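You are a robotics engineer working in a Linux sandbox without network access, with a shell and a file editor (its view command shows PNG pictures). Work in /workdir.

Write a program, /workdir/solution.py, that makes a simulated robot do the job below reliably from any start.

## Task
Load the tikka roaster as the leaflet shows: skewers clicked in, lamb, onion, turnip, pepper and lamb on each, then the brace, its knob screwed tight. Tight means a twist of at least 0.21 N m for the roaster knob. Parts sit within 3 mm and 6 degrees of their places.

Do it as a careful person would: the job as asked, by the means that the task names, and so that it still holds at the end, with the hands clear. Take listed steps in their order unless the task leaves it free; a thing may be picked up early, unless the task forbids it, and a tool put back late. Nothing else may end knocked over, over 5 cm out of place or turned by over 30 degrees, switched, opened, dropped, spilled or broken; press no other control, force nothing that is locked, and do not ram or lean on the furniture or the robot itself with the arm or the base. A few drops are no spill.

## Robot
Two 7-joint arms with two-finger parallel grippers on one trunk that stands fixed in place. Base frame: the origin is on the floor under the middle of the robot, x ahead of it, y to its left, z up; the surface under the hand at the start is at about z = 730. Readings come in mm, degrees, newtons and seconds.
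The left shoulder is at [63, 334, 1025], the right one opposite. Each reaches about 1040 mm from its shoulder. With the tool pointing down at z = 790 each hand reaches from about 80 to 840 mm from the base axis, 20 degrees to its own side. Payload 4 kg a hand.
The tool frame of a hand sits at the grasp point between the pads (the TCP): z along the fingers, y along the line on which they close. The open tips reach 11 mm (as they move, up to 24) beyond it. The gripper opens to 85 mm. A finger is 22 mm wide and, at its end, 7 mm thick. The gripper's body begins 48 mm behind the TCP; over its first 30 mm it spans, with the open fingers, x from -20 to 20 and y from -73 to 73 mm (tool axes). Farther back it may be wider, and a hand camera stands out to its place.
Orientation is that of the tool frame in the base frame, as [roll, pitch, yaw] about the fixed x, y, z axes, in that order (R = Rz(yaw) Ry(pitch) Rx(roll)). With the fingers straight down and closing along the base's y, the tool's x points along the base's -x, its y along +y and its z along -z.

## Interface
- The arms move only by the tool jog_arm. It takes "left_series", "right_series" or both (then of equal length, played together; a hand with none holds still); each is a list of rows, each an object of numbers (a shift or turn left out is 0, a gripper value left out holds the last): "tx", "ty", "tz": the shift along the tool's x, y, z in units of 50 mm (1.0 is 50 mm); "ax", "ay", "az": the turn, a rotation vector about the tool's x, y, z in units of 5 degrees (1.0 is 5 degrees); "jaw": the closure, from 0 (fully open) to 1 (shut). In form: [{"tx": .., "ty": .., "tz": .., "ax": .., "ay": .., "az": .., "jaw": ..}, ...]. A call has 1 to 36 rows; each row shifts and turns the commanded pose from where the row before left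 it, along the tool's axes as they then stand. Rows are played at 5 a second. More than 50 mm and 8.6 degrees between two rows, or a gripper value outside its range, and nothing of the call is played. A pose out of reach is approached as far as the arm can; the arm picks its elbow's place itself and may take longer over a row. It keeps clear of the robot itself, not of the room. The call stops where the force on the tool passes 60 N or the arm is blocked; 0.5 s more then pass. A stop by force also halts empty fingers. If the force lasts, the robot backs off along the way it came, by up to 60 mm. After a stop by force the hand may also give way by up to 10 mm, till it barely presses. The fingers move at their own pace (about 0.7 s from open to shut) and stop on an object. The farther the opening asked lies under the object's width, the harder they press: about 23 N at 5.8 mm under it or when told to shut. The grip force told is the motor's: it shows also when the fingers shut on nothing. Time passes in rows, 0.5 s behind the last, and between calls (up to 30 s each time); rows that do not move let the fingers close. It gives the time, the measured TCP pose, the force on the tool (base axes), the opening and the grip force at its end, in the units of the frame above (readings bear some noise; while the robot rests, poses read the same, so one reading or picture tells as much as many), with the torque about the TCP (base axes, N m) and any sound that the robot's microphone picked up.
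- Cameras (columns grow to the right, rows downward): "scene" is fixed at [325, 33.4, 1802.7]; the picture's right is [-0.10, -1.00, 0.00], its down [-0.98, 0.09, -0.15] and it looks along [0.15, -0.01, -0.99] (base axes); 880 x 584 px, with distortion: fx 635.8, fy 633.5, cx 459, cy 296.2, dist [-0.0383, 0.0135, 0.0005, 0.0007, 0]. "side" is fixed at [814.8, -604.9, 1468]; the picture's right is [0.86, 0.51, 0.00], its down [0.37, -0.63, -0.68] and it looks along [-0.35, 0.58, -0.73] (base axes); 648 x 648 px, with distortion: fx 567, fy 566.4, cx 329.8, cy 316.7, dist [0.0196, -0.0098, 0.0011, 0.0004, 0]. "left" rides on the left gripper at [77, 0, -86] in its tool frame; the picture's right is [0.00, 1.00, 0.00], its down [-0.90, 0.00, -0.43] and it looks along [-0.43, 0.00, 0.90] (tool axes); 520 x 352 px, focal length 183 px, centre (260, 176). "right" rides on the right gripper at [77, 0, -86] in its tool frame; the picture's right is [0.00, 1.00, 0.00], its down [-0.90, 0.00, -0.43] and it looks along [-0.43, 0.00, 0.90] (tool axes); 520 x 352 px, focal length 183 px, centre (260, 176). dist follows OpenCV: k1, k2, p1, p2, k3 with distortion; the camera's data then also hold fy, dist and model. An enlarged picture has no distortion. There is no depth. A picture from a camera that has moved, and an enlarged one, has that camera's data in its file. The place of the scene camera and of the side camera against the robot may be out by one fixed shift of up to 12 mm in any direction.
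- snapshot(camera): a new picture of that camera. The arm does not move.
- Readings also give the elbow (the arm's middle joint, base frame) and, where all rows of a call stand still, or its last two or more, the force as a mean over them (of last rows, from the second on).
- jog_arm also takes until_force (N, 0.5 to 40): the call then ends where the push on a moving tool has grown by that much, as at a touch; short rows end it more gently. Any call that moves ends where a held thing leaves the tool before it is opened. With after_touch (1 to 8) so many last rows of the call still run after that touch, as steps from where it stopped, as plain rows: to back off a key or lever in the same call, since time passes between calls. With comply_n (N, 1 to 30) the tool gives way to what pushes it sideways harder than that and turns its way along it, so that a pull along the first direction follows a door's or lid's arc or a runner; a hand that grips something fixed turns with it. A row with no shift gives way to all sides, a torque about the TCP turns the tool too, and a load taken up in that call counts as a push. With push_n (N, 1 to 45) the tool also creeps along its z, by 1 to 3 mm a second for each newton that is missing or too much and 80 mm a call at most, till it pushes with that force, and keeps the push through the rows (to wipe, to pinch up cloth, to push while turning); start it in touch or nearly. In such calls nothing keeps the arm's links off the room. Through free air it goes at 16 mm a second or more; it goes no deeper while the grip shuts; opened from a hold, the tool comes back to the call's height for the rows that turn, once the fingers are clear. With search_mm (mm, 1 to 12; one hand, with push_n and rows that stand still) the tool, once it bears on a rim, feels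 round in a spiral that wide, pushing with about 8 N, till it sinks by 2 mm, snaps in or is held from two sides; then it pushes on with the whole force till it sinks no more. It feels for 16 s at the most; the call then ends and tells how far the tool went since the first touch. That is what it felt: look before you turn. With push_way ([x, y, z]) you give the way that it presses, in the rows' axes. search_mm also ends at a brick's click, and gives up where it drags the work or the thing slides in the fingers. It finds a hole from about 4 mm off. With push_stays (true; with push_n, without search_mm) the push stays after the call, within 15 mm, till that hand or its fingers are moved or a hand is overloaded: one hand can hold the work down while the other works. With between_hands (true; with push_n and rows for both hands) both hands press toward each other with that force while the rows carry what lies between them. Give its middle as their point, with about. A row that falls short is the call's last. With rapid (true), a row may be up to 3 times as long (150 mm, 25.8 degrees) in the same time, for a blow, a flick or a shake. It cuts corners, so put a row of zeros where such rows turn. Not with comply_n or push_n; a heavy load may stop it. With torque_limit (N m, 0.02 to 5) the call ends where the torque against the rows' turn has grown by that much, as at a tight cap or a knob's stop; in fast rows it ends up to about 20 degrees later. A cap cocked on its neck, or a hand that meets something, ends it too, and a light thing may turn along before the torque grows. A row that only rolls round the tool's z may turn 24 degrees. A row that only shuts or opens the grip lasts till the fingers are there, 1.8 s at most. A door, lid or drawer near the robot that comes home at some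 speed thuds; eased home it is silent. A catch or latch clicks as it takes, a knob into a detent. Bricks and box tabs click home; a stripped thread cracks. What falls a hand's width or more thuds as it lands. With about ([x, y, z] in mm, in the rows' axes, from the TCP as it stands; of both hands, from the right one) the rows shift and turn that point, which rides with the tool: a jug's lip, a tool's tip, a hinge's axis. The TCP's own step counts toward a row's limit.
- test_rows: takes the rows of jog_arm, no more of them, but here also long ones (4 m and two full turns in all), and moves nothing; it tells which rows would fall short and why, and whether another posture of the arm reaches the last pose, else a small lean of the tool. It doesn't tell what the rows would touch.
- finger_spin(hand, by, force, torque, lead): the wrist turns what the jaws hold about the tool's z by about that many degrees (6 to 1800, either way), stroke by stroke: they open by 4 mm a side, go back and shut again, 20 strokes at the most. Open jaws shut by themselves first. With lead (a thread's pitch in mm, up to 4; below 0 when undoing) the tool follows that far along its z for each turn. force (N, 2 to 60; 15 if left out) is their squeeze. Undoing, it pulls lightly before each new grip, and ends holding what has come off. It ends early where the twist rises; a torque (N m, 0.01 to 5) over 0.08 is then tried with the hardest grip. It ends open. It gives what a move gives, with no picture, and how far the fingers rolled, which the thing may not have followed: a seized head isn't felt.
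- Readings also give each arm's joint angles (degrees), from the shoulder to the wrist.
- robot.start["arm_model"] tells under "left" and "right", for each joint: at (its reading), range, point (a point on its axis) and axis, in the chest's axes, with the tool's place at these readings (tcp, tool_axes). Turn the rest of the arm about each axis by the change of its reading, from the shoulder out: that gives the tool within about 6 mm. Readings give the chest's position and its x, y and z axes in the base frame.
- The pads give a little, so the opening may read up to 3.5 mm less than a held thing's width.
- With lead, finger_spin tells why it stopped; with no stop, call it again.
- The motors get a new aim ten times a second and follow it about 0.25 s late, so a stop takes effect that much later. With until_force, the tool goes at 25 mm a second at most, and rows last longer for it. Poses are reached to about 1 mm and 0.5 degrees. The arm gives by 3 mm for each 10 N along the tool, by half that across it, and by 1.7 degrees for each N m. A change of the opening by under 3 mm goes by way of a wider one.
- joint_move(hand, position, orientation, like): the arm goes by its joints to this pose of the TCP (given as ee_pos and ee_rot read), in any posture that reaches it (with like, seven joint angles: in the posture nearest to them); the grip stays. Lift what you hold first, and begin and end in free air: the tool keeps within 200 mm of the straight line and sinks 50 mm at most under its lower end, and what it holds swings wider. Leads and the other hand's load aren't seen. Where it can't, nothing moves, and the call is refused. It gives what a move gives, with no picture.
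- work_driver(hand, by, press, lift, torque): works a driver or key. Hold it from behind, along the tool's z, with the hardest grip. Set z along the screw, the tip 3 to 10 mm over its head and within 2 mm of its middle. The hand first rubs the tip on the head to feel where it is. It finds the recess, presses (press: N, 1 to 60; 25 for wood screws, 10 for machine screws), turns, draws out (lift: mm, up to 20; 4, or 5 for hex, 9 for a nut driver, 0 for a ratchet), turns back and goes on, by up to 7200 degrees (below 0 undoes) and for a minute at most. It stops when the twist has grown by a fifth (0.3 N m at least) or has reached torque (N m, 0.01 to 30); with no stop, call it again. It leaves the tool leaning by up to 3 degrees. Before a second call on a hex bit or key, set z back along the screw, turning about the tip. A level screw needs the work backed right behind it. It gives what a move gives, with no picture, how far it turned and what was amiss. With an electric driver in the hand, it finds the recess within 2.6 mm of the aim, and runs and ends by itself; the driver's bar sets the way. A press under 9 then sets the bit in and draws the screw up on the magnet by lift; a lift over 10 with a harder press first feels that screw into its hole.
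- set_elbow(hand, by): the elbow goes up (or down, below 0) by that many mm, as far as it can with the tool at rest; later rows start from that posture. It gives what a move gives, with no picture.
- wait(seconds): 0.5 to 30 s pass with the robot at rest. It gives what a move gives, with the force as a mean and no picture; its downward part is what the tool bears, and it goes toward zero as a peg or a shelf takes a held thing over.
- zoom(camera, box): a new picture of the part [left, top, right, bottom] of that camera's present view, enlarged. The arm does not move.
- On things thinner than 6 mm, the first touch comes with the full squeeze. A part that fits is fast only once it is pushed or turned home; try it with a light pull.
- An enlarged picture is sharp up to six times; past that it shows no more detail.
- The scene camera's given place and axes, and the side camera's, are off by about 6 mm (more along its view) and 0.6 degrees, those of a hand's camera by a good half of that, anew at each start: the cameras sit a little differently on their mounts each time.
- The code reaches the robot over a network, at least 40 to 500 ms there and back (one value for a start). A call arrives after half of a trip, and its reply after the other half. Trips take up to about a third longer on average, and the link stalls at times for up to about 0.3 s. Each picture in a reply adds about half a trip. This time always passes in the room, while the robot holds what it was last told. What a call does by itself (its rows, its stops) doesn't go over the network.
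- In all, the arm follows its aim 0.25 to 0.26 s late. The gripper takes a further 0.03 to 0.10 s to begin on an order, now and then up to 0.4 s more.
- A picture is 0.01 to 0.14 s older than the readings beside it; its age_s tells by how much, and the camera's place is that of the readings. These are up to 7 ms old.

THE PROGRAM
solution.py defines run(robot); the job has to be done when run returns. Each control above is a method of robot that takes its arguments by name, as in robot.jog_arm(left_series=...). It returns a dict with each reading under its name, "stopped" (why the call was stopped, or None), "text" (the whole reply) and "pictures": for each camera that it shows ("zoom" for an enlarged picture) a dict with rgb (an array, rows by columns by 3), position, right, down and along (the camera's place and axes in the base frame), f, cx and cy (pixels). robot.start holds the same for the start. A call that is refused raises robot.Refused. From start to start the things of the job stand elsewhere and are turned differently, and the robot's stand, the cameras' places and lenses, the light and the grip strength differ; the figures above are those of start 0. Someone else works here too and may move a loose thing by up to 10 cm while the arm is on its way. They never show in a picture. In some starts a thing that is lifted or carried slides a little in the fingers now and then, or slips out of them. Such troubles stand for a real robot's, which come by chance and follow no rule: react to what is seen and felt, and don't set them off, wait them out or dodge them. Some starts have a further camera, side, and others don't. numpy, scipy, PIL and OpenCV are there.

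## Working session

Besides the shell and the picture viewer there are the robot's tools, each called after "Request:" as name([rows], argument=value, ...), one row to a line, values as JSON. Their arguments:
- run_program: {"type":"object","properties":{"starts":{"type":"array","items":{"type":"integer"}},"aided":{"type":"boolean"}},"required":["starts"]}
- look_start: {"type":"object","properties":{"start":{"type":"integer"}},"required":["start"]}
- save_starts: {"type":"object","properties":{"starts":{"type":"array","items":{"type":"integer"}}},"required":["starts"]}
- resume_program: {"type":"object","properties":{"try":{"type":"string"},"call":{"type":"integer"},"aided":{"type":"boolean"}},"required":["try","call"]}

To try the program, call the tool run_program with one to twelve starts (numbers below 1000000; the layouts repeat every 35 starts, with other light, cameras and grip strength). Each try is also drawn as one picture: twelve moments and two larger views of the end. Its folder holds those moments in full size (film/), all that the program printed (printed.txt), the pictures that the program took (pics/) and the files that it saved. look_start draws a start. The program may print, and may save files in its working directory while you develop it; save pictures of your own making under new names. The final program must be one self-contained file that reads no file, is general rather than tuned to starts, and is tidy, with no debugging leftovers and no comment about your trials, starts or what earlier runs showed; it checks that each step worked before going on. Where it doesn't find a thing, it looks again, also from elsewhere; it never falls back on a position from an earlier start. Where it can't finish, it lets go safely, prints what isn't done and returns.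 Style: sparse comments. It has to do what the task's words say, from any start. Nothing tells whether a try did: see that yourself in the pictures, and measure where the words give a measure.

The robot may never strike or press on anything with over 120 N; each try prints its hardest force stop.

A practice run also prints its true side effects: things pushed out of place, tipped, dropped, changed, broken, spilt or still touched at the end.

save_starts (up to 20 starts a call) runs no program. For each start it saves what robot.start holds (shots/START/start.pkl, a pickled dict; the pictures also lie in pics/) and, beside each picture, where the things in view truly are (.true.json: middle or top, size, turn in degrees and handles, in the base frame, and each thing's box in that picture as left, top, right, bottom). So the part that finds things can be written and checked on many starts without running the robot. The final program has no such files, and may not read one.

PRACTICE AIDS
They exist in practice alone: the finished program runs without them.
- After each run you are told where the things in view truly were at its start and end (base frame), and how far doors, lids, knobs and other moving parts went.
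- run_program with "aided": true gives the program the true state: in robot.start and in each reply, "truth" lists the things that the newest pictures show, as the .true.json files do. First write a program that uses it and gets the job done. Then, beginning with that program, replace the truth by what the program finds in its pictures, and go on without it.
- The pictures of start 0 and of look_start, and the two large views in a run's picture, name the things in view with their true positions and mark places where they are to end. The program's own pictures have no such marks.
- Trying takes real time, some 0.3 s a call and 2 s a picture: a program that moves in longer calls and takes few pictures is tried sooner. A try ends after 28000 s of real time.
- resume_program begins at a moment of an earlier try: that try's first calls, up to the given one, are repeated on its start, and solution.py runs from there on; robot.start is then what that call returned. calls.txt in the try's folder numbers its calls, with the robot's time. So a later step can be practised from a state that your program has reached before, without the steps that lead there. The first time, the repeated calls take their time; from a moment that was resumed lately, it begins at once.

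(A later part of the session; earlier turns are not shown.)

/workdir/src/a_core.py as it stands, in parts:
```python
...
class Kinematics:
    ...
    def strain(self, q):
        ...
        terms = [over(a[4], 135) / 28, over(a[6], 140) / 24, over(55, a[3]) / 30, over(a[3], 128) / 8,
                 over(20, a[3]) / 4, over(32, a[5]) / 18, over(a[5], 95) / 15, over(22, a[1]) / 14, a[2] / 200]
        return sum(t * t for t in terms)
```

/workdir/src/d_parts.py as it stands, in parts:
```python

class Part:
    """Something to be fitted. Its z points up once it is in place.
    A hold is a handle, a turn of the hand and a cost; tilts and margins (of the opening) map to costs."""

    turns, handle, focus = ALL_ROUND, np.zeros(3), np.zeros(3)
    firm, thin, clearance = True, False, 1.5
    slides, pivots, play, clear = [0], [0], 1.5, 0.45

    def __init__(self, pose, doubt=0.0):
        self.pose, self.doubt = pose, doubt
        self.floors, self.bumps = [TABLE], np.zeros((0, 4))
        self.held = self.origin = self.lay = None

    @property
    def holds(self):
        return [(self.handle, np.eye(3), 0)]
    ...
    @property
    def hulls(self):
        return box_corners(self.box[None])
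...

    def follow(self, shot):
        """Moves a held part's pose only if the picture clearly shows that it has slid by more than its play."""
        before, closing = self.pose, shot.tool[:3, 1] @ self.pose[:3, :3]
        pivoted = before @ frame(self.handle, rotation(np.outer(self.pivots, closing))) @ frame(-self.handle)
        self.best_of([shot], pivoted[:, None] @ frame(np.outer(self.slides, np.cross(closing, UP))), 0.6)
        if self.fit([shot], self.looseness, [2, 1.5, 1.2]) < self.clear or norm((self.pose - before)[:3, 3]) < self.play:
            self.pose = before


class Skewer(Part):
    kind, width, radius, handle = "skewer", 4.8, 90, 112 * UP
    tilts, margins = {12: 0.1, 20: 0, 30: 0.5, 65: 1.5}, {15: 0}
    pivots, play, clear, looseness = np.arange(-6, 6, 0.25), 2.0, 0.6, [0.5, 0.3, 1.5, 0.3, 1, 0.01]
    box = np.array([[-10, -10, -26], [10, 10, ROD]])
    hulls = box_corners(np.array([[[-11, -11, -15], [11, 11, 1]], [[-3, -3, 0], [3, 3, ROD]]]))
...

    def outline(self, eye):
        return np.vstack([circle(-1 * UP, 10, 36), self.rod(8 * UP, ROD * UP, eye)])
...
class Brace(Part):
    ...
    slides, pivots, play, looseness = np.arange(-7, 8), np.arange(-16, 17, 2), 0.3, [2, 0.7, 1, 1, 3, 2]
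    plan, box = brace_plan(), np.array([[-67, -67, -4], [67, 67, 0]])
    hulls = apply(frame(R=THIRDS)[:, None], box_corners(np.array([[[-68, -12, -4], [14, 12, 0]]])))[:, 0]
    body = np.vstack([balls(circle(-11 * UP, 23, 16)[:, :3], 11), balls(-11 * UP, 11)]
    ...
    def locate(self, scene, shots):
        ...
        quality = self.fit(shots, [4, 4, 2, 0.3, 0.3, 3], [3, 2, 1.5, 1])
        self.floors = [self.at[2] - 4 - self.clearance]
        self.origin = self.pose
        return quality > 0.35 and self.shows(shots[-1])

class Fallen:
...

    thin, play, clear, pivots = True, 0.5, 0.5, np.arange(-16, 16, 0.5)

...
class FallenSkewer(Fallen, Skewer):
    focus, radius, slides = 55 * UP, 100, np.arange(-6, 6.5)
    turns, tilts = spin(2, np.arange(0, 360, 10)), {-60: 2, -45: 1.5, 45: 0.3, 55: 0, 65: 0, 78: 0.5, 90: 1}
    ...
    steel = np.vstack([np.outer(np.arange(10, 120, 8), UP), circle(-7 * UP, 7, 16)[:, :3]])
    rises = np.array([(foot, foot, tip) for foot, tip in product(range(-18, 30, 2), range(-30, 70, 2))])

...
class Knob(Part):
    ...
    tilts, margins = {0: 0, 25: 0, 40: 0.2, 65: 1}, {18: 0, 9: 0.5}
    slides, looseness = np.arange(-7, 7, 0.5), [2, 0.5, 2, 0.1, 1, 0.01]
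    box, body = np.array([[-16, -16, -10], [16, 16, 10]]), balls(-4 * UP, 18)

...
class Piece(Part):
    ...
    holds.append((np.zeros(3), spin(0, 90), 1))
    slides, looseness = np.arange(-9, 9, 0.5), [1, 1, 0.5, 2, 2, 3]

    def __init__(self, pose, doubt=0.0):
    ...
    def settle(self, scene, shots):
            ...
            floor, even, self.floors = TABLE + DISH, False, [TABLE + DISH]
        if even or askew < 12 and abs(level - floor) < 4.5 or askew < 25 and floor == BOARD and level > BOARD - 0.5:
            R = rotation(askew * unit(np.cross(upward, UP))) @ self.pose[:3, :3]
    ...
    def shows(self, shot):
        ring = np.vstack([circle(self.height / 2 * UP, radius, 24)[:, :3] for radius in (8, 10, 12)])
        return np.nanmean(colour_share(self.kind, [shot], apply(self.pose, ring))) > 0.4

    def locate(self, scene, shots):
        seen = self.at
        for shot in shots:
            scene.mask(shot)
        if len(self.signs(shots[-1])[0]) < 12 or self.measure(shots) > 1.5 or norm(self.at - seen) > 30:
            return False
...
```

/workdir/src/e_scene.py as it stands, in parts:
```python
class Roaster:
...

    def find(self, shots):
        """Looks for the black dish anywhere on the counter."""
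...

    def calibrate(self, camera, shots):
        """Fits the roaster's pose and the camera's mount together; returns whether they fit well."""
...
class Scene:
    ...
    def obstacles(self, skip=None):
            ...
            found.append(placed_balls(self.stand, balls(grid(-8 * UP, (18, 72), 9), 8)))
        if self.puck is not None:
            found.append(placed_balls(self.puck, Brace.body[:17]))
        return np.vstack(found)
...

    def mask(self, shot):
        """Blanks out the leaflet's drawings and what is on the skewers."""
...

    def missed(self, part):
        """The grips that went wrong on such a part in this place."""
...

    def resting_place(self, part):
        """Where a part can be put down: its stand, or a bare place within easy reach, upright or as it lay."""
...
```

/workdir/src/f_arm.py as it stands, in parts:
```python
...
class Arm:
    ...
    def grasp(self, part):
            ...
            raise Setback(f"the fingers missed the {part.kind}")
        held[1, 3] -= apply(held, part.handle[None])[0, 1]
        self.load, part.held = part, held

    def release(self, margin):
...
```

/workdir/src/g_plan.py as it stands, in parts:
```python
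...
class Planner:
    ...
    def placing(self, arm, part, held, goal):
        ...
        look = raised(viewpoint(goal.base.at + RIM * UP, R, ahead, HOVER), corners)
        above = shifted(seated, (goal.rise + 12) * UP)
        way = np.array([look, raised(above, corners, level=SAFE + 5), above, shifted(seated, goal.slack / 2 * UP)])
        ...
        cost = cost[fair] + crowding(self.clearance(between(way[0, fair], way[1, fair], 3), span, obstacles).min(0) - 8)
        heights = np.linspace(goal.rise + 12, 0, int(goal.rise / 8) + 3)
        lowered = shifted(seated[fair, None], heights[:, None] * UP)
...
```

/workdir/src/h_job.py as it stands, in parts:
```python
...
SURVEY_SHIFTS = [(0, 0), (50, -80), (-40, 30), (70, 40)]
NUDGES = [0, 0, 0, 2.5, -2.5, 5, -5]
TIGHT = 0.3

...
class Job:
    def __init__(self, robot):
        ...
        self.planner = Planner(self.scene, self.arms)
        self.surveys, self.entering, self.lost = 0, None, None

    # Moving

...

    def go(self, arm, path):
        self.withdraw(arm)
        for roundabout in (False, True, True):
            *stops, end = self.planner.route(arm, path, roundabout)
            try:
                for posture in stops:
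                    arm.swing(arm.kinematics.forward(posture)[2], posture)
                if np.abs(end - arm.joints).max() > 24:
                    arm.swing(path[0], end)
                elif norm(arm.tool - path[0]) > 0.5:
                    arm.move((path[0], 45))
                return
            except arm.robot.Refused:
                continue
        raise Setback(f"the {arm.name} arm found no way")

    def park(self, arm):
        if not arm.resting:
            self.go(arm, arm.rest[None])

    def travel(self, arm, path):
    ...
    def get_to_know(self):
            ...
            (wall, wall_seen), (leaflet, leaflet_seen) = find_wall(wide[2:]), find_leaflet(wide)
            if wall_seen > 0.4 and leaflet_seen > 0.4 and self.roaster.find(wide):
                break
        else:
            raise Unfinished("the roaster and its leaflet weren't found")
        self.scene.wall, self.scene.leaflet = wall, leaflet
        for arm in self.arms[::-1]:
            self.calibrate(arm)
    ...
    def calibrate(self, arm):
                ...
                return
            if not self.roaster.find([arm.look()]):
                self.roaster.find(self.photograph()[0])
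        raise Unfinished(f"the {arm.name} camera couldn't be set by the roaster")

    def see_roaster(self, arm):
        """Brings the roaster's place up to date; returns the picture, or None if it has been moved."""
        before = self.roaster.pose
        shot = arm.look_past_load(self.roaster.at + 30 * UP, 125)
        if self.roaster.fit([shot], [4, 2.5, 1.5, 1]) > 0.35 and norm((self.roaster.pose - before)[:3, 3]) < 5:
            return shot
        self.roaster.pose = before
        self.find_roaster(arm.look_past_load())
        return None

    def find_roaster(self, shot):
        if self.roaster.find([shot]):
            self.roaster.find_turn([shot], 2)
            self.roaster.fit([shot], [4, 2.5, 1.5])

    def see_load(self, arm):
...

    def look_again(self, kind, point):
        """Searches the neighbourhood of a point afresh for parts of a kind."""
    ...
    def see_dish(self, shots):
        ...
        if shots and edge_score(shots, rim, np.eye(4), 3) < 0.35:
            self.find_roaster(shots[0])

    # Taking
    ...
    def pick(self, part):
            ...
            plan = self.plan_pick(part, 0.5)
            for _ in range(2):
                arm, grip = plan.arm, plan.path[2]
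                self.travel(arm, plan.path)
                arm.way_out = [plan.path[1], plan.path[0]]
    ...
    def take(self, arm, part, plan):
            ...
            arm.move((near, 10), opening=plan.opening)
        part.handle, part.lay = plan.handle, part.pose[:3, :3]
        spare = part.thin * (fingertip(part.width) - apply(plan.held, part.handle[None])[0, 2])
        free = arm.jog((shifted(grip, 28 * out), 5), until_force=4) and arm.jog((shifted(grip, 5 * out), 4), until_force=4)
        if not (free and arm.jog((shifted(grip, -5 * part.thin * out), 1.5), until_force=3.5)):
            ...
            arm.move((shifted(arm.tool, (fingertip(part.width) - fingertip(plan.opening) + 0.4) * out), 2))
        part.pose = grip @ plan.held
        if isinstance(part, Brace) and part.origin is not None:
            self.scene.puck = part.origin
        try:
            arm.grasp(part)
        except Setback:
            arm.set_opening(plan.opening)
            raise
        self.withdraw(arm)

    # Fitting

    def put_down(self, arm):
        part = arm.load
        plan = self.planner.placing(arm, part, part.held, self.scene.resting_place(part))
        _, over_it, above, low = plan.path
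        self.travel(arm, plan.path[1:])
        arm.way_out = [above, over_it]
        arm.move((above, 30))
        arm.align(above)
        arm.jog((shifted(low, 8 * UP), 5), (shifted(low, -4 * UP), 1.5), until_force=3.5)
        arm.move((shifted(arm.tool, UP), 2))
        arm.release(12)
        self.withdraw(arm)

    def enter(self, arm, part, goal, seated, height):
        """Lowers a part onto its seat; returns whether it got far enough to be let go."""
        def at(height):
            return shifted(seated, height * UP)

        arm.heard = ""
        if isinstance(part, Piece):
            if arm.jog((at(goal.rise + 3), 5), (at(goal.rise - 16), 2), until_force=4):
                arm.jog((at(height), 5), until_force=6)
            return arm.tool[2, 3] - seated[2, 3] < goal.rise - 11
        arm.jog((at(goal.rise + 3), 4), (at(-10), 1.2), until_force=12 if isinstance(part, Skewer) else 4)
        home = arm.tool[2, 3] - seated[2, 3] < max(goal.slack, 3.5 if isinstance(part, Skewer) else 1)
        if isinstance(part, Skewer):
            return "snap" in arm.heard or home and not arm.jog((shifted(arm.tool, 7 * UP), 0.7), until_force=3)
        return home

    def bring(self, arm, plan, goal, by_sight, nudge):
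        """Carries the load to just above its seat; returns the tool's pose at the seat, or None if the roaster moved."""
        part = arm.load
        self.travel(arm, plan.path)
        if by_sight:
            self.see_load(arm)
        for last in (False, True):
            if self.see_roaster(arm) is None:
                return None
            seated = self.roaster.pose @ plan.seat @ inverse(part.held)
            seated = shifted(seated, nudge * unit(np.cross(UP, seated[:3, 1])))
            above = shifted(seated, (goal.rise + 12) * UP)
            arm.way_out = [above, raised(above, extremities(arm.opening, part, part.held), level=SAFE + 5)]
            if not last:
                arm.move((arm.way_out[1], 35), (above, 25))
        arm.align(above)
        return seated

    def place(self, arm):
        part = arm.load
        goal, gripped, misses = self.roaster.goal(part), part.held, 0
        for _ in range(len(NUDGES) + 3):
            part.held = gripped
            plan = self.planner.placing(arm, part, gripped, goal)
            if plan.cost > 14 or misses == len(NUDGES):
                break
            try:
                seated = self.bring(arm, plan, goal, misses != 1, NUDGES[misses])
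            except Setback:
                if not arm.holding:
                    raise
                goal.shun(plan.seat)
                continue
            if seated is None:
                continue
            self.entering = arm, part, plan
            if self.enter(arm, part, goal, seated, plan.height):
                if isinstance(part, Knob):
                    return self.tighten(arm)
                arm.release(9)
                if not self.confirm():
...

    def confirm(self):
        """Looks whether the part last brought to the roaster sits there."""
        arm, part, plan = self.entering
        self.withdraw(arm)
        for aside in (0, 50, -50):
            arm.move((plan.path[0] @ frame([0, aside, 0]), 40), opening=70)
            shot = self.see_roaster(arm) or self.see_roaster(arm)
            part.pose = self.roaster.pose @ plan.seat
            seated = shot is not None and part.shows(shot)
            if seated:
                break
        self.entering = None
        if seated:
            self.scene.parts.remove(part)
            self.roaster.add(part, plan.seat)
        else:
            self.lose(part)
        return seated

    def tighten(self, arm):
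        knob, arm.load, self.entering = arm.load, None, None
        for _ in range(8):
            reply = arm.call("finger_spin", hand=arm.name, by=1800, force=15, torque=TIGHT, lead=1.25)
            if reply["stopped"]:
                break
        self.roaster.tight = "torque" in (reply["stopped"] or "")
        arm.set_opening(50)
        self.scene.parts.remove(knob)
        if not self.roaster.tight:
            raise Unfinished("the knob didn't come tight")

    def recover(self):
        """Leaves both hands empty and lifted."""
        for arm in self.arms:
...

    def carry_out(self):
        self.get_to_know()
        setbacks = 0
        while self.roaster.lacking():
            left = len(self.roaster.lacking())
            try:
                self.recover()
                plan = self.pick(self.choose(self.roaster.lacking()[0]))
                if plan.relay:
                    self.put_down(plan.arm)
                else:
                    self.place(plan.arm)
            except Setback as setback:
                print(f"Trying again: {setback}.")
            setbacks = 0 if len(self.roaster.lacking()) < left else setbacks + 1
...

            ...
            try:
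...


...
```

```bash
cd /workdir; cp -r src dev/src_019; cd dev; cat > e1.py <<'E'
from ed import *
sub('a','''over(20, a[3]) / 4, over(32, a[5]) / 18, over(a[5], 95) / 15, over(22, a[1]) / 14, a[2] / 200]''',
'''over(20, a[3]) / 4, over(32, a[5]) / 18, over(a[5], 95) / 15 + over(a[5], 110) / 2,
                 over(22, a[1]) / 14, a[2] / 200]''')

# parts
cut('d','class Part:','    @property\n    def holds','''class Part:
    """Something to be fitted. Its z points up once it is in place.
    A hold is a handle, a turn of the hand and a cost; tilts and margins (of the opening) map to costs.
    In the fingers it may slide across z, sink along it or pivot; nudges are the offsets tried in fitting it."""

    turns, handle, focus = ALL_ROUND, np.zeros(3), np.zeros(3)
    firm, thin, clearance, leeway = True, False, 1.5, 12
    slides, sinks, pivots, play, clear = [0], [0], [0], 1.5, 0.45

    def __init__(self, pose, doubt=0.0):
        self.pose, self.doubt = pose, doubt
        self.floors, self.bumps = [TABLE], np.zeros((0, 4))
        self.gripped = self.held = self.origin = self.lay = None

''')
cut('d','    def follow(self, shot):','class Skewer(Part)','''    def follow(self, shot):
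        """Finds how a part sits in the hand; only a clear picture counts, and only a slide by more than its play."""
        self.pose = start = shot.tool @ self.gripped
        closing = self.gripped[1, :3]
        pivoted = start @ frame(self.handle, rotation(np.outer(self.pivots, closing))) @ frame(-self.handle)
        slid = np.outer(self.slides, np.cross(closing, UP))[:, None] - np.outer(self.sinks, UP)
        self.best_of([shot], pivoted[:, None, None] @ frame(slid), 0.6)
        if self.fit([shot], self.looseness, [2, 1.5, 1.2]) > self.clear:
            self.held = inverse(shot.tool) @ self.pose if norm((self.pose - start)[:3, 3]) > self.play else self.gripped
        self.pose = shot.tool @ self.held


''')
sub('d','''    pivots, play, clear, looseness = np.arange(-6, 6, 0.25), 2.0, 0.6, [0.5, 0.3, 1.5, 0.3, 1, 0.01]
''','''    sinks, pivots, looseness = np.arange(-4, 36, 1.5), np.arange(-14, 14, 0.3), [0.5, 0.3, 1.5, 0.3, 1, 0.01]
    play, clear, leeway, nudges = 2.0, 0.55, 42, [0, 0, 0, 2.5, -2.5, 5, -5]
''')
sub('d','''    plan, box = brace_plan(), np.array([[-67, -67, -4], [67, 67, 0]])
''','''    nudges = [0, 0, 0, 1.2, -1.2, 0, 2.5, -2.5]
    plan, box = brace_plan(), np.array([[-67, -67, -4], [67, 67, 0]])
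''')
sub('d','''    slides, looseness = np.arange(-7, 7, 0.5), [2, 0.5, 2, 0.1, 1, 0.01]
''','''    slides, looseness, nudges = np.arange(-7, 7, 0.5), [2, 0.5, 2, 0.1, 1, 0.01], [0, 0, 0, 1.5, -1.5]
''')
sub('d','''    slides, looseness = np.arange(-9, 9, 0.5), [1, 1, 0.5, 2, 2, 3]
''','''    slides, looseness, nudges = np.arange(-9, 9, 0.5), [1, 1, 0.5, 2, 2, 3], [0, 0, 2.5, -2.5]
''')
sub('d','if even or askew < 12 and','if even or askew < 17 and')
sub('d','''        ring = np.vstack([circle(self.height / 2 * UP, radius, 24)[:, :3] for radius in (8, 10, 12)])
        return np.nanmean(colour_share(self.kind, [shot], apply(self.pose, ring))) > 0.4
''','''        ring = np.vstack([circle((self.height / 2 - 1) * UP, radius, 24)[:, :3] for radius in (13, 15)])
        return np.nanmean(colour_share(self.kind, [shot], apply(self.pose, ring))) > 0.45
''')

# roaster
cut('e','    def outline(self, eye):','    def hulls(self):','''    def fittings(self, eye):
        """The outline of what shows how the roaster is turned."""
        if self.braced:
            return silhouette(placed(self.brace_seats()[0], Brace.plan), 4, eye)
        lines = []
        for slot, socket in enumerate(SOCKETS):
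            if self.stacks[slot] is None:
                lines += [circle(socket + BOSS * UP, 4.4, 12, 1), circle(socket + BOSS * UP, 8.85, 16, -1)]
            else:
                lines.append(Skewer.rod(socket + (self.top(slot) + 8) * UP, socket + (COLLAR + ROD) * UP, eye))
            if self.stacks[slot] == []:
                lines.append(circle(socket + (COLLAR - 1) * UP, 10, 20))
        return np.vstack(lines)

    def outline(self, eye):
        lines = [circle(RIM * UP, 96, 72, 1), circle(RIM * UP, 92, 48, 1), circle(STUD * UP, 3, 16),
                 flanks((SHOULDER + 5) * UP, (STUD - 3) * UP, [4], 4, eye), self.fittings(eye)]
        if not self.braced:
            lines += [circle(SHOULDER * UP, 7, 20), flanks(100 * UP, (SHOULDER - 4) * UP, [7.3], 12, eye)]
        return np.vstack(lines)

''')
cut('e','    def find(self, shots):','    def calibrate(self','''    def refit(self, shot, reaches):
        """Corrects the pose by a picture; returns False, and leaves it, unless that shows the roaster close to it."""
        before = self.pose
        if self.fit([shot], reaches) > 0.35 and norm((self.pose - before)[:3, 3]) < 5:
            return True
        self.pose = before
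        return False

    def find(self, shots):
        """Looks for the black dish anywhere on the counter."""
        points = grid(COUNTER + RIM * UP, COUNTER_REACH, 4)
        black = colour_share("black", shots, points)
        found = peaks(mean_over(black, disc(23, 18)) - mean_over(black, disc(29, 26)), points, 0.45, 150)
        if found:
            self.pose = frame(found[0][0] - RIM * UP, np.eye(3) if self.pose is None else self.pose[:3, :3])
            self.fit(shots, [10, 6, 3], rim_only=True)
        return bool(found)

    def find_turn(self, shots, slack, margin=0.0):
        """Turns the roaster to where its fittings show, if they show there better by a margin; returns whether."""
        poses = self.pose @ frame(R=spin(2, np.arange(-60, 60, 0.5).reshape(8, 30)))
        scores = np.mean([[edge_score([shot], self.fittings(seen_from(some[15], shot)), some, slack) for some in poses]
                          for shot in shots], 0).ravel()
        better = scores.max() > scores[len(scores) // 2] + margin
        if better:
            self.pose = poses.reshape(-1, 4, 4)[scores.argmax()]
        return better

''')
sub('e','''        if self.puck is not None:
''','''        if self.puck is not None and not isinstance(skip, Brace):
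''')
cut('e','    def mask(self, shot):','    def missed(self','''    def mask(self, shot, loaded=True):
        """Blanks out the leaflet's drawings and, if asked, what is loaded on the roaster."""
        shot.hide([apply(self.leaflet, LEAFLET), *(self.roaster.hulls() if loaded else [])])

    def find_roaster(self, shots):
        """Looks for the roaster afresh; returns whether it was found."""
        roaster, before = self.roaster, self.roaster.pose
        for shot in shots:
            self.mask(shot, loaded=False)
        if roaster.find(shots):
            roaster.find_turn(shots, 2)
            if roaster.fit(shots, [4, 2.5, 1.5]) > 0.35:
                return True
        roaster.pose = before
        return False

''')
sub('e','''        for shot in shots:
            self.mask(shot)
        found = kind''','''        for shot in shots:
            self.mask(shot, loaded=kind is not Brace)
        found = kind''')
cut('e','    def resting_place(self, part):',None,'''    def resting_places(self, part):
        """Where a part can be put down: its stand, or bare places within easy reach; upright, on its side or as it lay."""
        if part.origin is not None:
            return [Goal(Part(part.origin), frame(R=part.turns), 30, 0)]
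        points, bare = self.bare
        nearest = cKDTree(self.obstacles(part)[:, :2]).query(points[..., :2])[0]
        score = np.minimum(nearest, 110) - 0.15 * norm(points[..., :2] - [450, 30], axis=-1)
        score -= 400 * (1 - spread_over(bare, disc(10)))
        ways = [(np.eye(3), 100 * isinstance(part, Skewer)), (part.lay, 4)]
        if isinstance(part, Piece):
            ways += [(spin(0, 90) @ turn, 2) for turn in part.turns[:4]]
        seats = frame(R=np.concatenate([ALL_ROUND @ turn for turn, _ in ways])) @ frame(-part.focus)
        seats = shifted(seats, -np.outer(apply(seats, part.hulls.reshape(-1, 3))[..., 2].min(-1), UP))
        goals = []
        for spot, value in peaks(score, points, score.max() - 45, 110)[:3]:
            goals.append(Goal(Part(frame(spot)), seats, 20, 0))
            goals[-1].costs += np.repeat([cost for _, cost in ways], len(ALL_ROUND)) + (score.max() - value) / 30
        return goals
''')

sub('f','''        held[1, 3] -= apply(held, part.handle[None])[0, 1]
        self.load, part.held = part, held
''','''        _, aside, depth = apply(held, part.handle[None])[0]
        self.load = part
        part.held = part.gripped = shifted(held, [0, -aside, -over(depth, fingertip(span) + 1)])
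''')
sub('g','above = shifted(seated, (goal.rise + 12) * UP)','above = shifted(seated, (goal.rise + part.leeway) * UP)')
sub('g','heights = np.linspace(goal.rise + 12, 0, int(goal.rise / 8) + 3)','heights = np.linspace(goal.rise + 12, 0, int(goal.rise / 8) + 3)')

# job
sub('h','NUDGES = [0, 0, 0, 2.5, -2.5, 5, -5]\n','')
cut('h','    def go(self, arm, path):','    def park(self','''    def go(self, arm, path):
        """Takes a hand to the start of a path by its joints; while that is refused, it moves on into the open."""
        self.withdraw(arm)
        for roundabout in (False, True) * 3:
            *stops, end = self.planner.route(arm, path, roundabout)
            try:
                for posture in stops:
                    arm.swing(arm.kinematics.forward(posture)[2], posture)
                if np.abs(end - arm.joints).max() > 24:
                    arm.swing(path[0], end)
                elif norm(arm.tool - path[0]) > 0.5:
                    arm.move((path[0], 45))
                return
            except arm.robot.Refused:
                if roundabout:
                    toward = np.array([490, 150 * arm.side, HOVER + 220]) - arm.tool[:3, 3]
                    arm.jog((shifted(arm.tool, np.clip(toward, -90, 110)), 35))
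        arm.move((path[0], 35))

''')
sub('h','''            if wall_seen > 0.4 and leaflet_seen > 0.4 and self.roaster.find(wide):
                break
        else:
            raise Unfinished("the roaster and its leaflet weren't found")
        self.scene.wall, self.scene.leaflet = wall, leaflet
''','''            if wall_seen > 0.4 and leaflet_seen > 0.4 and self.roaster.find(wide):
                break
        else:
            raise Unfinished("the roaster and its leaflet weren't found")
        self.scene.wall, self.scene.leaflet = wall, leaflet
''')
sub('h','''            if not self.roaster.find([arm.look()]):
                self.roaster.find(self.photograph()[0])
''','''            shot = arm.look()
            self.scene.mask(shot, loaded=False)
            if not self.roaster.find([shot]):
                self.roaster.find(self.photograph()[0])
''')
cut('h','    def see_roaster(self, arm):','    def look_again(self','''    def see_roaster(self, arm):
        """Brings the roaster's place up to date; returns the picture, or None if it had been moved."""
        shot = arm.look_past_load(self.roaster.at + 30 * UP, 125)
        if self.roaster.refit(shot, [4, 2.5, 1.5, 1]) and not self.roaster.find_turn([shot], 1, 0.2):
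            return shot
        for _ in range(3):
            if self.scene.find_roaster([arm.look_past_load()]):
                return None
            arm.move((self.planner.best_view(arm, shifted(arm.tool, 70 * ALL_ROUND[..., 0] + 20 * UP)), 40))
        raise Setback("the roaster is out of sight")

    def see_load(self, arm):
        arm.load.follow(arm.look(arm.load.middle, arm.load.radius))

''')
sub('h','''            self.find_roaster(shots[0])
''','''            self.scene.find_roaster(shots)
''')
sub('h','''        part.handle, part.lay = plan.handle, part.pose[:3, :3]
        spare = part.thin * (fingertip(part.width) - apply(plan.held, part.handle[None])[0, 2])
''','''        part.handle, part.lay = plan.handle, part.pose[:3, :3]
        spare = part.thin * (fingertip(part.width) - apply(plan.held, part.handle[None])[0, 2]) + part.vagueness
''')
cut('h','        if isinstance(part, Brace) and part.origin is not None:','    def enter(self','''        try:
            arm.grasp(part)
            if isinstance(part, Brace) and part.origin is not None:
                self.scene.puck = part.origin
                self.grip_deeper(arm, part, plan.opening)
        except Setback:
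            arm.set_opening(plan.opening)
            raise
        self.withdraw(arm)

    def grip_deeper(self, arm, brace, opening):
        """Draws the brace out past the edge of its puck, where the fingers can reach below it."""
        start = arm.tool
        out = 17 * unit((apply(brace.pose, brace.handle[None])[0] - brace.at) * [1, 1, 0])
        drawn = shifted(start, out)
        deep = shifted(drawn, -9 * UP)
        if self.planner.clearance(deep, opening, self.scene.obstacles(brace)) < 6:
            return
        arm.move((shifted(start, 2.5 * UP), 2.5), (shifted(drawn, 2.5 * UP), 6), (shifted(drawn, 0.5 * UP), 1))
        arm.release(opening - brace.width)
        arm.jog((deep, 1.5), until_force=3.5)
        arm.way_out = [shifted(pose, out) for pose in arm.way_out]
        arm.grasp(brace)

    # Fitting

    def put_down(self, arm):
        part = arm.load
        self.see_load(arm)
        plan = min((self.planner.placing(arm, part, part.held, goal) for goal in self.scene.resting_places(part)),
                   key=lambda plan: plan.cost)
        if plan.cost > 25:
            self.park(arm)
            return self.let_go(arm)
        _, over_it, above, low = plan.path
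        self.travel(arm, plan.path[1:])
        arm.way_out = [above, over_it]
        arm.move((above, 30))
        arm.align(above)
        arm.jog((shifted(low, 8 * UP), 5), (shifted(low, -4 * UP), 1.5), until_force=3.5)
        arm.move((shifted(arm.tool, UP), 2))
        arm.release(12)
        self.withdraw(arm)

    def let_go(self, arm):
        """Lowers the load straight down till something bears it, and leaves it there."""
        part, arm.way_out = arm.load, [arm.tool]
        lowest = apply(arm.tool, extremities(arm.opening, part, part.held))[:, 2].min()
        arm.jog((shifted(arm.tool, (TABLE - 3 - lowest) * UP), 5), until_force=3.5)
        arm.release(12)
        self.lose(part)
        self.withdraw(arm)

''')
cut('h','    def bring(self','    def confirm(self','''    def bring(self, arm, plan, goal, by_sight, nudge):
        """Carries the load to just above its seat; returns the tool's pose at the seat, or None if the roaster moved."""
        part = arm.load

        def aim():
            seated = self.roaster.pose @ plan.seat @ inverse(part.held)
            seated = shifted(seated, nudge * unit(np.cross(UP, seated[:3, 1])))
            above = shifted(seated, (goal.rise + part.leeway) * UP)
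            arm.way_out = [above, raised(above, extremities(arm.opening, part, part.held), level=SAFE + 5)]
            return seated

        self.travel(arm, plan.path)
        if by_sight:
            self.see_load(arm)
        if self.see_roaster(arm) is None:
            return None
        aim()
        arm.move((arm.way_out[1], 35), (arm.way_out[0], 25))
        if by_sight and part.firm:
            self.see_load(arm)
        shot = arm.look_past_load(self.roaster.at + 30 * UP, 125)
        in_view = np.isfinite(shot.colours(placed(self.roaster.pose, self.roaster.outline(UP))[:, :3])).mean()
        if in_view > 0.4 and not self.roaster.refit(shot, [2.5, 1.5, 1]):
            goal.shun(plan.seat)
            return None
        seated = aim()
        arm.align(arm.way_out[0])
        return seated

    def place(self, arm):
        part = arm.load
        goal, misses = self.roaster.goal(part), 0
        for _ in range(len(part.nudges) + 3):
            blind = misses == 1 and norm((part.held - part.gripped)[:3, 3]) < 8
            if blind:
                part.held = part.gripped
            plan = self.planner.placing(arm, part, part.held, goal)
            if plan.cost > 14 or misses == len(part.nudges):
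                break
            try:
                seated = self.bring(arm, plan, goal, not blind, part.nudges[misses])
            except Setback:
                if not arm.holding:
                    raise
                goal.shun(plan.seat)
                continue
            if seated is None:
                continue
            self.entering = arm, part, plan
            if self.enter(arm, part, goal, seated, plan.height):
                if isinstance(part, Knob):
                    return self.tighten(arm)
                arm.release(9)
                if not self.confirm():
                    raise Setback(f"the {part.kind} doesn't show in its place")
                return
            print(f"The {part.kind} didn't go in; looking again.")
            self.withdraw(arm)
            self.entering, misses = None, misses + 1
        raise Setback(f"the {part.kind} couldn't be fitted from this grip")

''')
cut('h','    def confirm(self):','    def recover(self','''    def confirm(self):
        """Looks whether the part last brought to the roaster sits there."""
        arm, part, plan = self.entering
        self.withdraw(arm)
        for aside in (0, 50, -50):
            arm.move((plan.path[0] @ frame([0, aside, 0]), 40), opening=70)
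            shot = self.see_roaster(arm) or self.see_roaster(arm)
            part.pose = self.roaster.pose @ plan.seat
            seated = shot is not None and part.shows(shot)
            if seated:
                break
        self.entering = None
        if seated:
            self.scene.parts.remove(part)
            self.roaster.add(part, plan.seat)
        else:
            self.lose(part)
        return seated

    def tighten(self, arm):
        """Spins the knob down its thread till the twist is reached."""
        knob, arm.load, self.entering, start = arm.load, None, None, arm.tool
        for _ in range(6):
            reply = arm.call("finger_spin", hand=arm.name, by=1800, force=15, torque=TIGHT, lead=1.25)
            if reply["stopped"]:
                break
        self.roaster.tight = "torque" in (reply["stopped"] or "") and (start - arm.tool)[2, 3] > 2
        arm.set_opening(50)
        self.lose(knob)
        if not self.roaster.tight:
            raise Setback("the knob didn't come tight")

''')
cut('h','    def carry_out(self):',None,'''    def carry_out(self):
        self.get_to_know()
        setbacks = 0
        while self.roaster.lacking():
            left = len(self.roaster.lacking())
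            try:
                self.recover()
                if setbacks % 4 == 3:
                    self.see_dish(self.photograph()[0])
                plan = self.pick(self.choose(self.roaster.lacking()[0]))
                if plan.relay:
                    self.put_down(plan.arm)
                else:
                    self.place(plan.arm)
            except self.troubles as trouble:
                print(f"Trying again: {trouble}.")
            setbacks = 0 if len(self.roaster.lacking()) < left else setbacks + 1
            if setbacks > 10:
                raise Unfinished(f"the next {self.roaster.lacking()[0].kind} couldn't be fitted")

    def stand_back(self):
        """Lets go of whatever is held and takes both hands out of the way."""
        def attempt(step, *arguments):
            try:
                step(*arguments)
            except self.troubles as trouble:
                print(f"While standing back: {trouble}.")

        attempt(self.recover)
        for arm in self.arms:
            if arm.load:
                attempt(self.let_go, arm)
            attempt(self.park, arm)


def run(robot):
    job = Job(robot)
    try:
        job.carry_out()
    except (Unfinished, *job.troubles) as reason:
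        print(f"Stopped: {reason}.")
    job.stand_back()
    lacking = [kind.kind for kind in job.roaster.lacking()]
    print("Not done: " + ", ".join(lacking) if lacking else "The roaster is loaded and its knob is tight.")
''')
sub('h','''        self.surveys, self.entering, self.lost = 0, None, None
''','''        self.surveys, self.entering, self.lost = 0, None, None
        self.troubles = Setback, robot.Refused, ValueError, IndexError, cv2.error
''')
sub('d','firm, thin, clearance, leeway = True, False, 1.5, 12','firm, thin, clearance, leeway, vagueness = True, False, 1.5, 12, 0')
sub('d','thin, play, clear, pivots = True, 0.5, 0.5, np.arange(-16, 16, 0.5)','thin, vagueness, play, clear, pivots = True, 7, 0.5, 0.5, np.arange(-16, 16, 0.5)')
sub('d','focus, radius, slides = 55 * UP, 100, np.arange(-6, 6.5)','focus, radius, slides, sinks = 55 * UP, 100, np.arange(-8, 8.5), np.arange(-6, 13, 2)')
E
python e1.py; cat s20.py | head -50
```

```text
from off import *
r=Run('018_16'); e=[e for e in r.EV if e['name']=='roaster'][-1]
sc=scene_of(dict(roaster=e['after'],stacks=e['stacks'],leaflet=find_leaflet([r.shot(i) for i in range(0,12,3)])[0]))
for first in (44,56):
    S=[r.shot(i) for i in range(first,first+12) if (i-first)%3]
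    t=time.time(); F=sc.search(Skewer,S); print(time.time()-t,[(type(p).__name__,p.middle,round(lean(p.pose)),round(p.doubt,2)) for p in F])
ims=[]
for s in S:
    im=draw(s,None,.7)
    for p in F: draw(s,placed(p.pose,p.outline(seen_from(p.pose,s))),.7,im=im)
    ims.append(im)
montage(ims,3,'/workdir/v/a.png')
```

```bash
cd /workdir/dev; cat > e2.py <<'E'
from ed import *
sub('h','''        if self.roaster.refit(shot, [4, 2.5, 1.5, 1]) and not self.roaster.find_turn([shot], 1, 0.2):
            return shot
''','''        if self.roaster.refit(shot, [4, 2.5, 1.5, 1]):
            return None if self.roaster.find_turn([shot], 1, 0.2) else shot
''')
sub('h','''        attempt(self.recover)
        for arm''','''        for _ in range(2):
            attempt(self.recover)
        for arm''')
sub('f','''        _, aside, depth = apply(held, part.handle[None])[0]
        self.load = part
        part.held = part.gripped = shifted(held, [0, -aside, -over(depth, fingertip(span) + 1)])
''','''        held[1, 3] -= apply(held, part.handle[None])[0, 1]
        self.load, part.gripped, part.held = part, held, held
''')
cut('h','        spare = part.thin *','        try:\n            arm.grasp(part)','''        part.pose = grip @ plan.held
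        spare = max(part.thin * (fingertip(part.width) - apply(plan.held, part.handle[None])[0, 2]), 4)
        free = arm.jog((shifted(grip, 28 * out), 5), until_force=4) and arm.jog((shifted(grip, 5 * out), 4), until_force=4)
        if not (free and arm.jog((shifted(grip, -5 * part.thin * out), 1.5), until_force=3.5)):
            early = over((arm.tool - grip)[:3, 3] @ out, spare)
            if early > part.vagueness:
                raise Setback(f"a finger met something beside the {part.kind}")
            part.pose = shifted(part.pose, early * out)
            arm.move((shifted(arm.tool, (fingertip(part.width) - fingertip(plan.opening) + 0.4) * out), 2))
''')
sub('h','''            if isinstance(part, Brace) and part.origin is not None:
                self.scene.puck = part.origin
''','''            if type(part) is Brace and part.at[2] > TABLE + 15:
                self.scene.puck = part.pose
''')
sub('d','''        self.floors = [self.at[2] - 4 - self.clearance]
        self.origin = self.pose
''','''        self.floors = [self.at[2] - 4 - self.clearance]
''')
sub('d','product(range(-18, 30, 2), range(-30, 70, 2))','product(range(-4, 36, 2), range(-12, 70, 2))')
E
python e2.py; cat > s31.py <<'E'
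from off import *
import sys
ims=[]
for b in ('018','019'):
  for r in runs(b):
    last=None
    for e in r.EV:
        if e['name']=='follow' and e['kind']=='Skewer':
            s=r.shot(e['shots'][0]); p=Skewer(e['before']); p.gripped=p.held=inverse(s.tool)@e['before']
            Q=[]; f0=p.fit
            def fit(*a): q=f0(*a); Q.append((q,p.pose)); return q
            p.fit=fit; t=time.time(); p.follow(s); q,T=Q[0]
            d=inverse(e['before'])@T; hd=apply(d,p.handle[None])[0]-p.handle
            piv=turn_between(e['before'],T)@p.gripped[1,:3]
            if norm(d[:3,3])>2 or q<0.4:
                print(b,r.name,e['shots'],'q %.2f'%q,'sink %.1f piv %.1f'%(-hd[2],piv),'d',d[:3,3],'%.1fs'%(time.time()-t))
                if norm(d[:3,3])>2: ims.append(draw(s,placed(T,p.outline(seen_from(T,s))),.6))
montage(ims[:20],5,'/workdir/v/a.png')
E
export OMP_NUM_THREADS=1 OPENBLAS_NUM_THREADS=1; python s31.py
```

```text
018 1 [24] q 0.62 sink 6.4 piv 0.5 d [ 0.99  0.41 -6.44] 0.2s
018 1 [32] q 0.81 sink 14.0 piv 0.0 d [  0.11  -0.1  -13.96] 0.1s
018 1 [40] q 0.81 sink 11.1 piv 0.2 d [  0.37  -0.06 -11.09] 0.1s
018 3 [24] q 0.71 sink 18.4 piv -1.1 d [ -2.39  -0.03 -18.36] 0.1s
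018 3 [32] q 0.79 sink 10.9 piv 0.1 d [  0.16  -0.43 -10.95] 0.1s
018 3 [40] q 0.80 sink 11.0 piv -0.2 d [ -0.31  -0.1  -10.97] 0.1s
018 7 [29] q 0.48 sink 29.0 piv -0.7 d [ -1.75   0.23 -29.  ] 0.1s
018 7 [37] q 0.67 sink 32.0 piv -1.1 d [ -2.66  -0.38 -31.94] 0.1s
018 7 [45] q 0.70 sink 33.4 piv -0.8 d [ -2.07   0.27 -33.37] 0.1s
018 8 [24] q 0.76 sink 27.5 piv -1.0 d [ -2.36   0.37 -27.45] 0.1s
018 8 [32] q 0.61 sink 32.0 piv -0.8 d [ -1.97   0.06 -31.96] 0.1s
018 8 [40] q 0.78 sink 30.4 piv -1.5 d [ -3.79   0.29 -30.39] 0.1s
018 10 [24] q 0.50 sink 35.1 piv -0.7 d [ -1.83  -0.03 -35.06] 0.1s
018 10 [32] q 0.59 sink 27.5 piv -0.4 d [ -1.08   0.01 -27.47] 0.1s
018 10 [40] q 0.40 sink 30.3 piv 7.7 d [ 19.07   0.13 -29.26] 0.1s
018 16 [24] q 0.75 sink 26.0 piv -0.9 d [ -2.19   0.35 -25.96] 0.1s
018 16 [32] q 0.70 sink 9.6 piv 0.3 d [ 0.66  0.3  -9.56] 0.1s
018 16 [40] q 0.79 sink 31.9 piv -1.2 d [ -3.06   0.19 -31.89] 0.1s
018 18 [24] q 0.62 sink 14.0 piv -0.2 d [ -0.54  -0.36 -14.03] 0.1s
018 18 [32] q 0.84 sink 12.6 piv -0.1 d [ -0.12   0.01 -12.56] 0.1s
018 18 [40] q 0.81 sink 24.4 piv -0.9 d [ -2.18  -0.11 -24.39] 0.1s
018 21 [29] q 0.62 sink -4.0 piv 1.0 d [1.96 0.06 3.98] 0.1s
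018 21 [37] q 0.68 sink -3.9 piv 1.0 d [1.83 0.11 3.91] 0.1s
018 24 [24] q 0.64 sink 29.0 piv -0.9 d [ -2.25   0.19 -29.  ] 0.1s
018 24 [32] q 0.72 sink 24.4 piv -0.8 d [ -1.77   0.03 -24.4 ] 0.1s
018 24 [40] q 0.48 sink 23.0 piv 0.4 d [  0.92   0.05 -23.  ] 0.1s
018 25 [24] q 0.59 sink 33.5 piv -1.4 d [ -3.52  -0.15 -33.45] 0.1s
018 25 [32] q 0.66 sink 28.9 piv -0.8 d [ -1.99   0.16 -28.91] 0.1s
018 25 [40] q 0.74 sink 24.4 piv -1.0 d [ -2.39  -0.2  -24.42] 0.1s
018 26 [24] q 0.39 sink 35.0 piv -0.3 d [ -0.77  -0.08 -34.96] 0.1s
018 26 [32] q 0.54 sink 33.5 piv -1.2 d [ -3.08  -0.21 -33.46] 0.1s
018 26 [40] q 0.39 sink 30.4 piv -0.8 d [ -1.83  -0.16 -30.43] 0.1s
018 29 [24] q 0.48 sink 25.9 piv 0.1 d [  0.38   0.06 -25.92] 0.1s
018 29 [32] q 0.44 sink 26.0 piv 0.1 d [  0.23   0.17 -26.01] 0.1s
018 29 [40] q 0.69 sink 33.4 piv -1.1 d [ -2.88   0.09 -33.4 ] 0.1s
019 0 [24] q 0.71 sink 18.4 piv -0.4 d [ -0.83   0.33 -18.42] 0.2s
019 0 [32] q 0.63 sink -2.6 piv 0.9 d [ 1.74 -0.61  2.6 ] 0.1s
019 0 [40] q 0.71 sink 12.4 piv -0.2 d [ -0.35   0.1  -12.44] 0.1s
019 2 [24] q 0.80 sink 21.6 piv 0.3 d [  0.73   0.15 -21.57] 0.2s
019 2 [27] q 0.65 sink 5.1 piv 4.4 d [ 9.02  0.07 -4.78] 0.1s
019 2 [37] q 0.64 sink 2.0 piv 0.6 d [ 1.12  0.07 -2.  ] 0.1s
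019 2 [45] q 0.26 sink 31.7 piv 6.8 d [ 17.03  -0.05 -30.97] 0.1s
019 4 [24] q 0.71 sink 8.0 piv -0.2 d [-0.37  0.17 -8.01] 0.1s
019 4 [32] q 0.82 sink 8.0 piv 0.1 d [ 0.25  0.08 -8.04] 0.1s
019 4 [40] q 0.76 sink 18.5 piv -0.4 d [ -0.91   0.   -18.51] 0.1s
019 5 [24] q 0.47 sink 22.9 piv -0.6 d [ -1.36  -0.06 -22.91] 0.1s
019 5 [32] q 0.68 sink 21.4 piv -0.8 d [ -1.82  -0.18 -21.44] 0.1s
019 5 [40] q 0.60 sink 21.5 piv -0.8 d [ -1.91   0.   -21.46] 0.1s
019 6 [24] q 0.35 sink 11.0 piv 1.0 d [  2.03  -0.23 -10.99] 0.1s
019 6 [32] q 0.77 sink 24.4 piv -0.8 d [ -1.75   0.11 -24.41] 0.1s
019 6 [40] q 0.59 sink 24.5 piv -0.2 d [ -0.39   0.03 -24.47] 0.1s
019 11 [24] q 0.50 sink 23.0 piv -0.8 d [ -1.9   -0.16 -22.95] 0.1s
019 11 [32] q 0.79 sink 20.0 piv -0.4 d [ -0.87  -0.47 -19.95] 0.1s
019 11 [40] q 0.41 sink 18.5 piv 0.0 d [ -0.03  -0.07 -18.54] 0.1s
019 12 [24] q 0.84 sink 21.4 piv -0.8 d [ -1.77  -0.34 -21.39] 0.1s
019 12 [32] q 0.71 sink 33.6 piv -0.2 d [ -0.56   0.08 -33.57] 0.1s
019 12 [37] q 0.89 sink 33.3 piv -5.2 d [-13.12  -0.24 -32.83] 0.1s
019 12 [40] q 0.12 sink -3.7 piv 13.2 d [24.78 -0.01  6.7 ] 0.1s
019 12 [43] q 0.21 sink 5.0 piv 11.2 d [22.8  -0.21 -2.86] 0.1s
019 12 [46] q 0.20 sink -3.6 piv 13.2 d [24.81  0.13  6.58] 0.1s
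019 12 [49] q 0.26 sink -3.9 piv 12.3 d [23.12 -0.09  6.47] 0.1s
019 12 [63] q 0.81 sink 12.6 piv -0.1 d [ -0.31   0.23 -12.56] 0.1s
019 14 [24] q 0.55 sink 8.0 piv 0.3 d [ 0.67 -0.41 -7.99] 0.1s
019 14 [32] q 0.76 sink 28.9 piv -1.4 d [ -3.29   0.1  -28.86] 0.1s
019 14 [40] q 0.63 sink 21.5 piv -0.4 d [ -1.02  -0.51 -21.46] 0.1s
019 19 [24] q 0.71 sink 21.5 piv -0.8 d [ -1.83   0.24 -21.44] 0.1s
019 19 [32] q 0.68 sink 20.0 piv -0.7 d [ -1.73   0.37 -19.97] 0.1s
019 19 [40] q 0.63 sink 19.9 piv -1.3 d [ -3.11  -0.17 -19.89] 0.1s
019 22 [24] q 0.68 sink 9.5 piv 0.3 d [ 0.58 -0.14 -9.49] 0.1s
019 22 [32] q 0.78 sink 24.5 piv -0.8 d [ -1.9    0.35 -24.47] 0.1s
019 22 [40] q 0.79 sink 11.0 piv -0.0 d [ -0.09  -0.32 -10.98] 0.1s
019 31 [29] q 0.45 sink 26.0 piv -0.1 d [ -0.23  -0.24 -26.01] 0.1s
019 31 [37] q 0.32 sink 22.8 piv 7.4 d [ 17.43  -0.01 -21.83] 0.1s
019 31 [45] q 0.72 sink 25.9 piv -0.8 d [ -1.81  -0.31 -25.88] 0.1s
019 34 [29] q 0.69 sink 25.9 piv -1.0 d [ -2.28   0.26 -25.9 ] 0.1s
019 34 [37] q 0.60 sink 28.9 piv -1.1 d [ -2.77  -0.69 -28.91] 0.1s
019 34 [45] q 0.72 sink 15.5 piv -0.2 d [ -0.54  -0.6  -15.49] 0.1s
```

View /workdir/v/a.png

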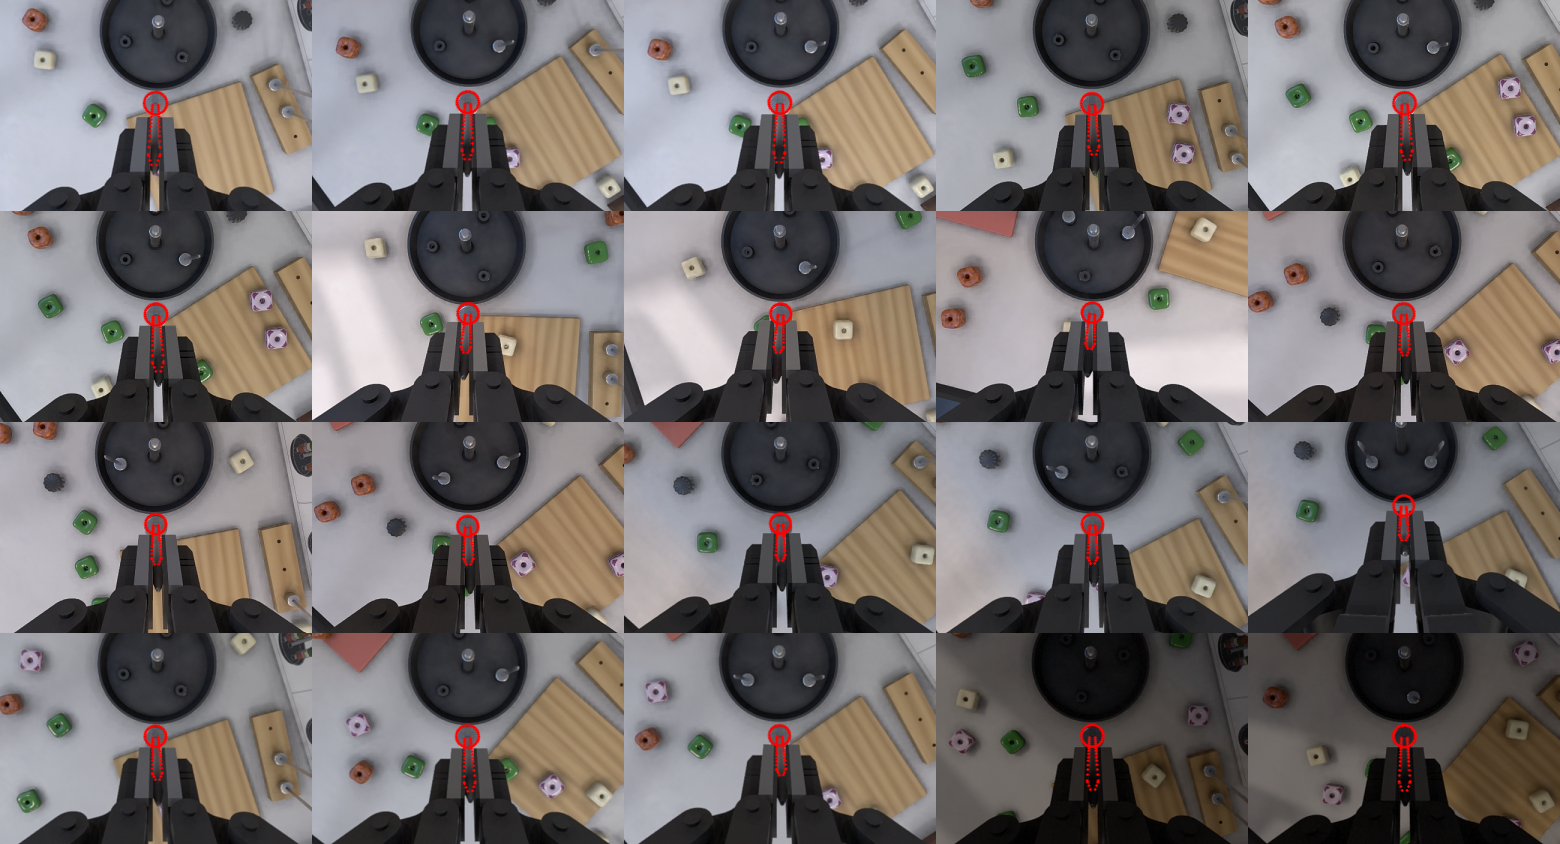

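```bash
cd /workdir/dev; cat > s32.py <<'E'
from off import *
ims=[]
for n,pics in (('019_12',(24,32,37,63)),('019_2',(24,27,37,45)),('019_11',(24,32,40)),('018_16',(24,32,40)),('018_7',(29,37))):
    r=Run(n)
    for i in pics:
        e=[e for e in r.EV if e['name']=='follow' and e['shots']==[i]][0]
        s=r.shot(i); T=e['before']; c=s.project(apply(T,np.array([[0,0,0],[0,0,ROD]])))
        im=draw(s,apply(T,np.array([[0,0,ROD],[0,10,-1],[0,-10,-1],[10,0,-1],[-10,0,-1]])),3)
        x,y=int(c[0,0]*3),int(c[0,1]*3); im=np.pad(im,((0,300),(0,0),(0,0)))[y-100:y+520,x-95:x+95].copy()
        cv2.putText(im,'%s %d'%(n,i),(2,14),0,.5,(255,255,0)); ims.append(im)
montage(ims,8,'/workdir/v/a.png')
E
python s32.py
```

```text
(no output)
```

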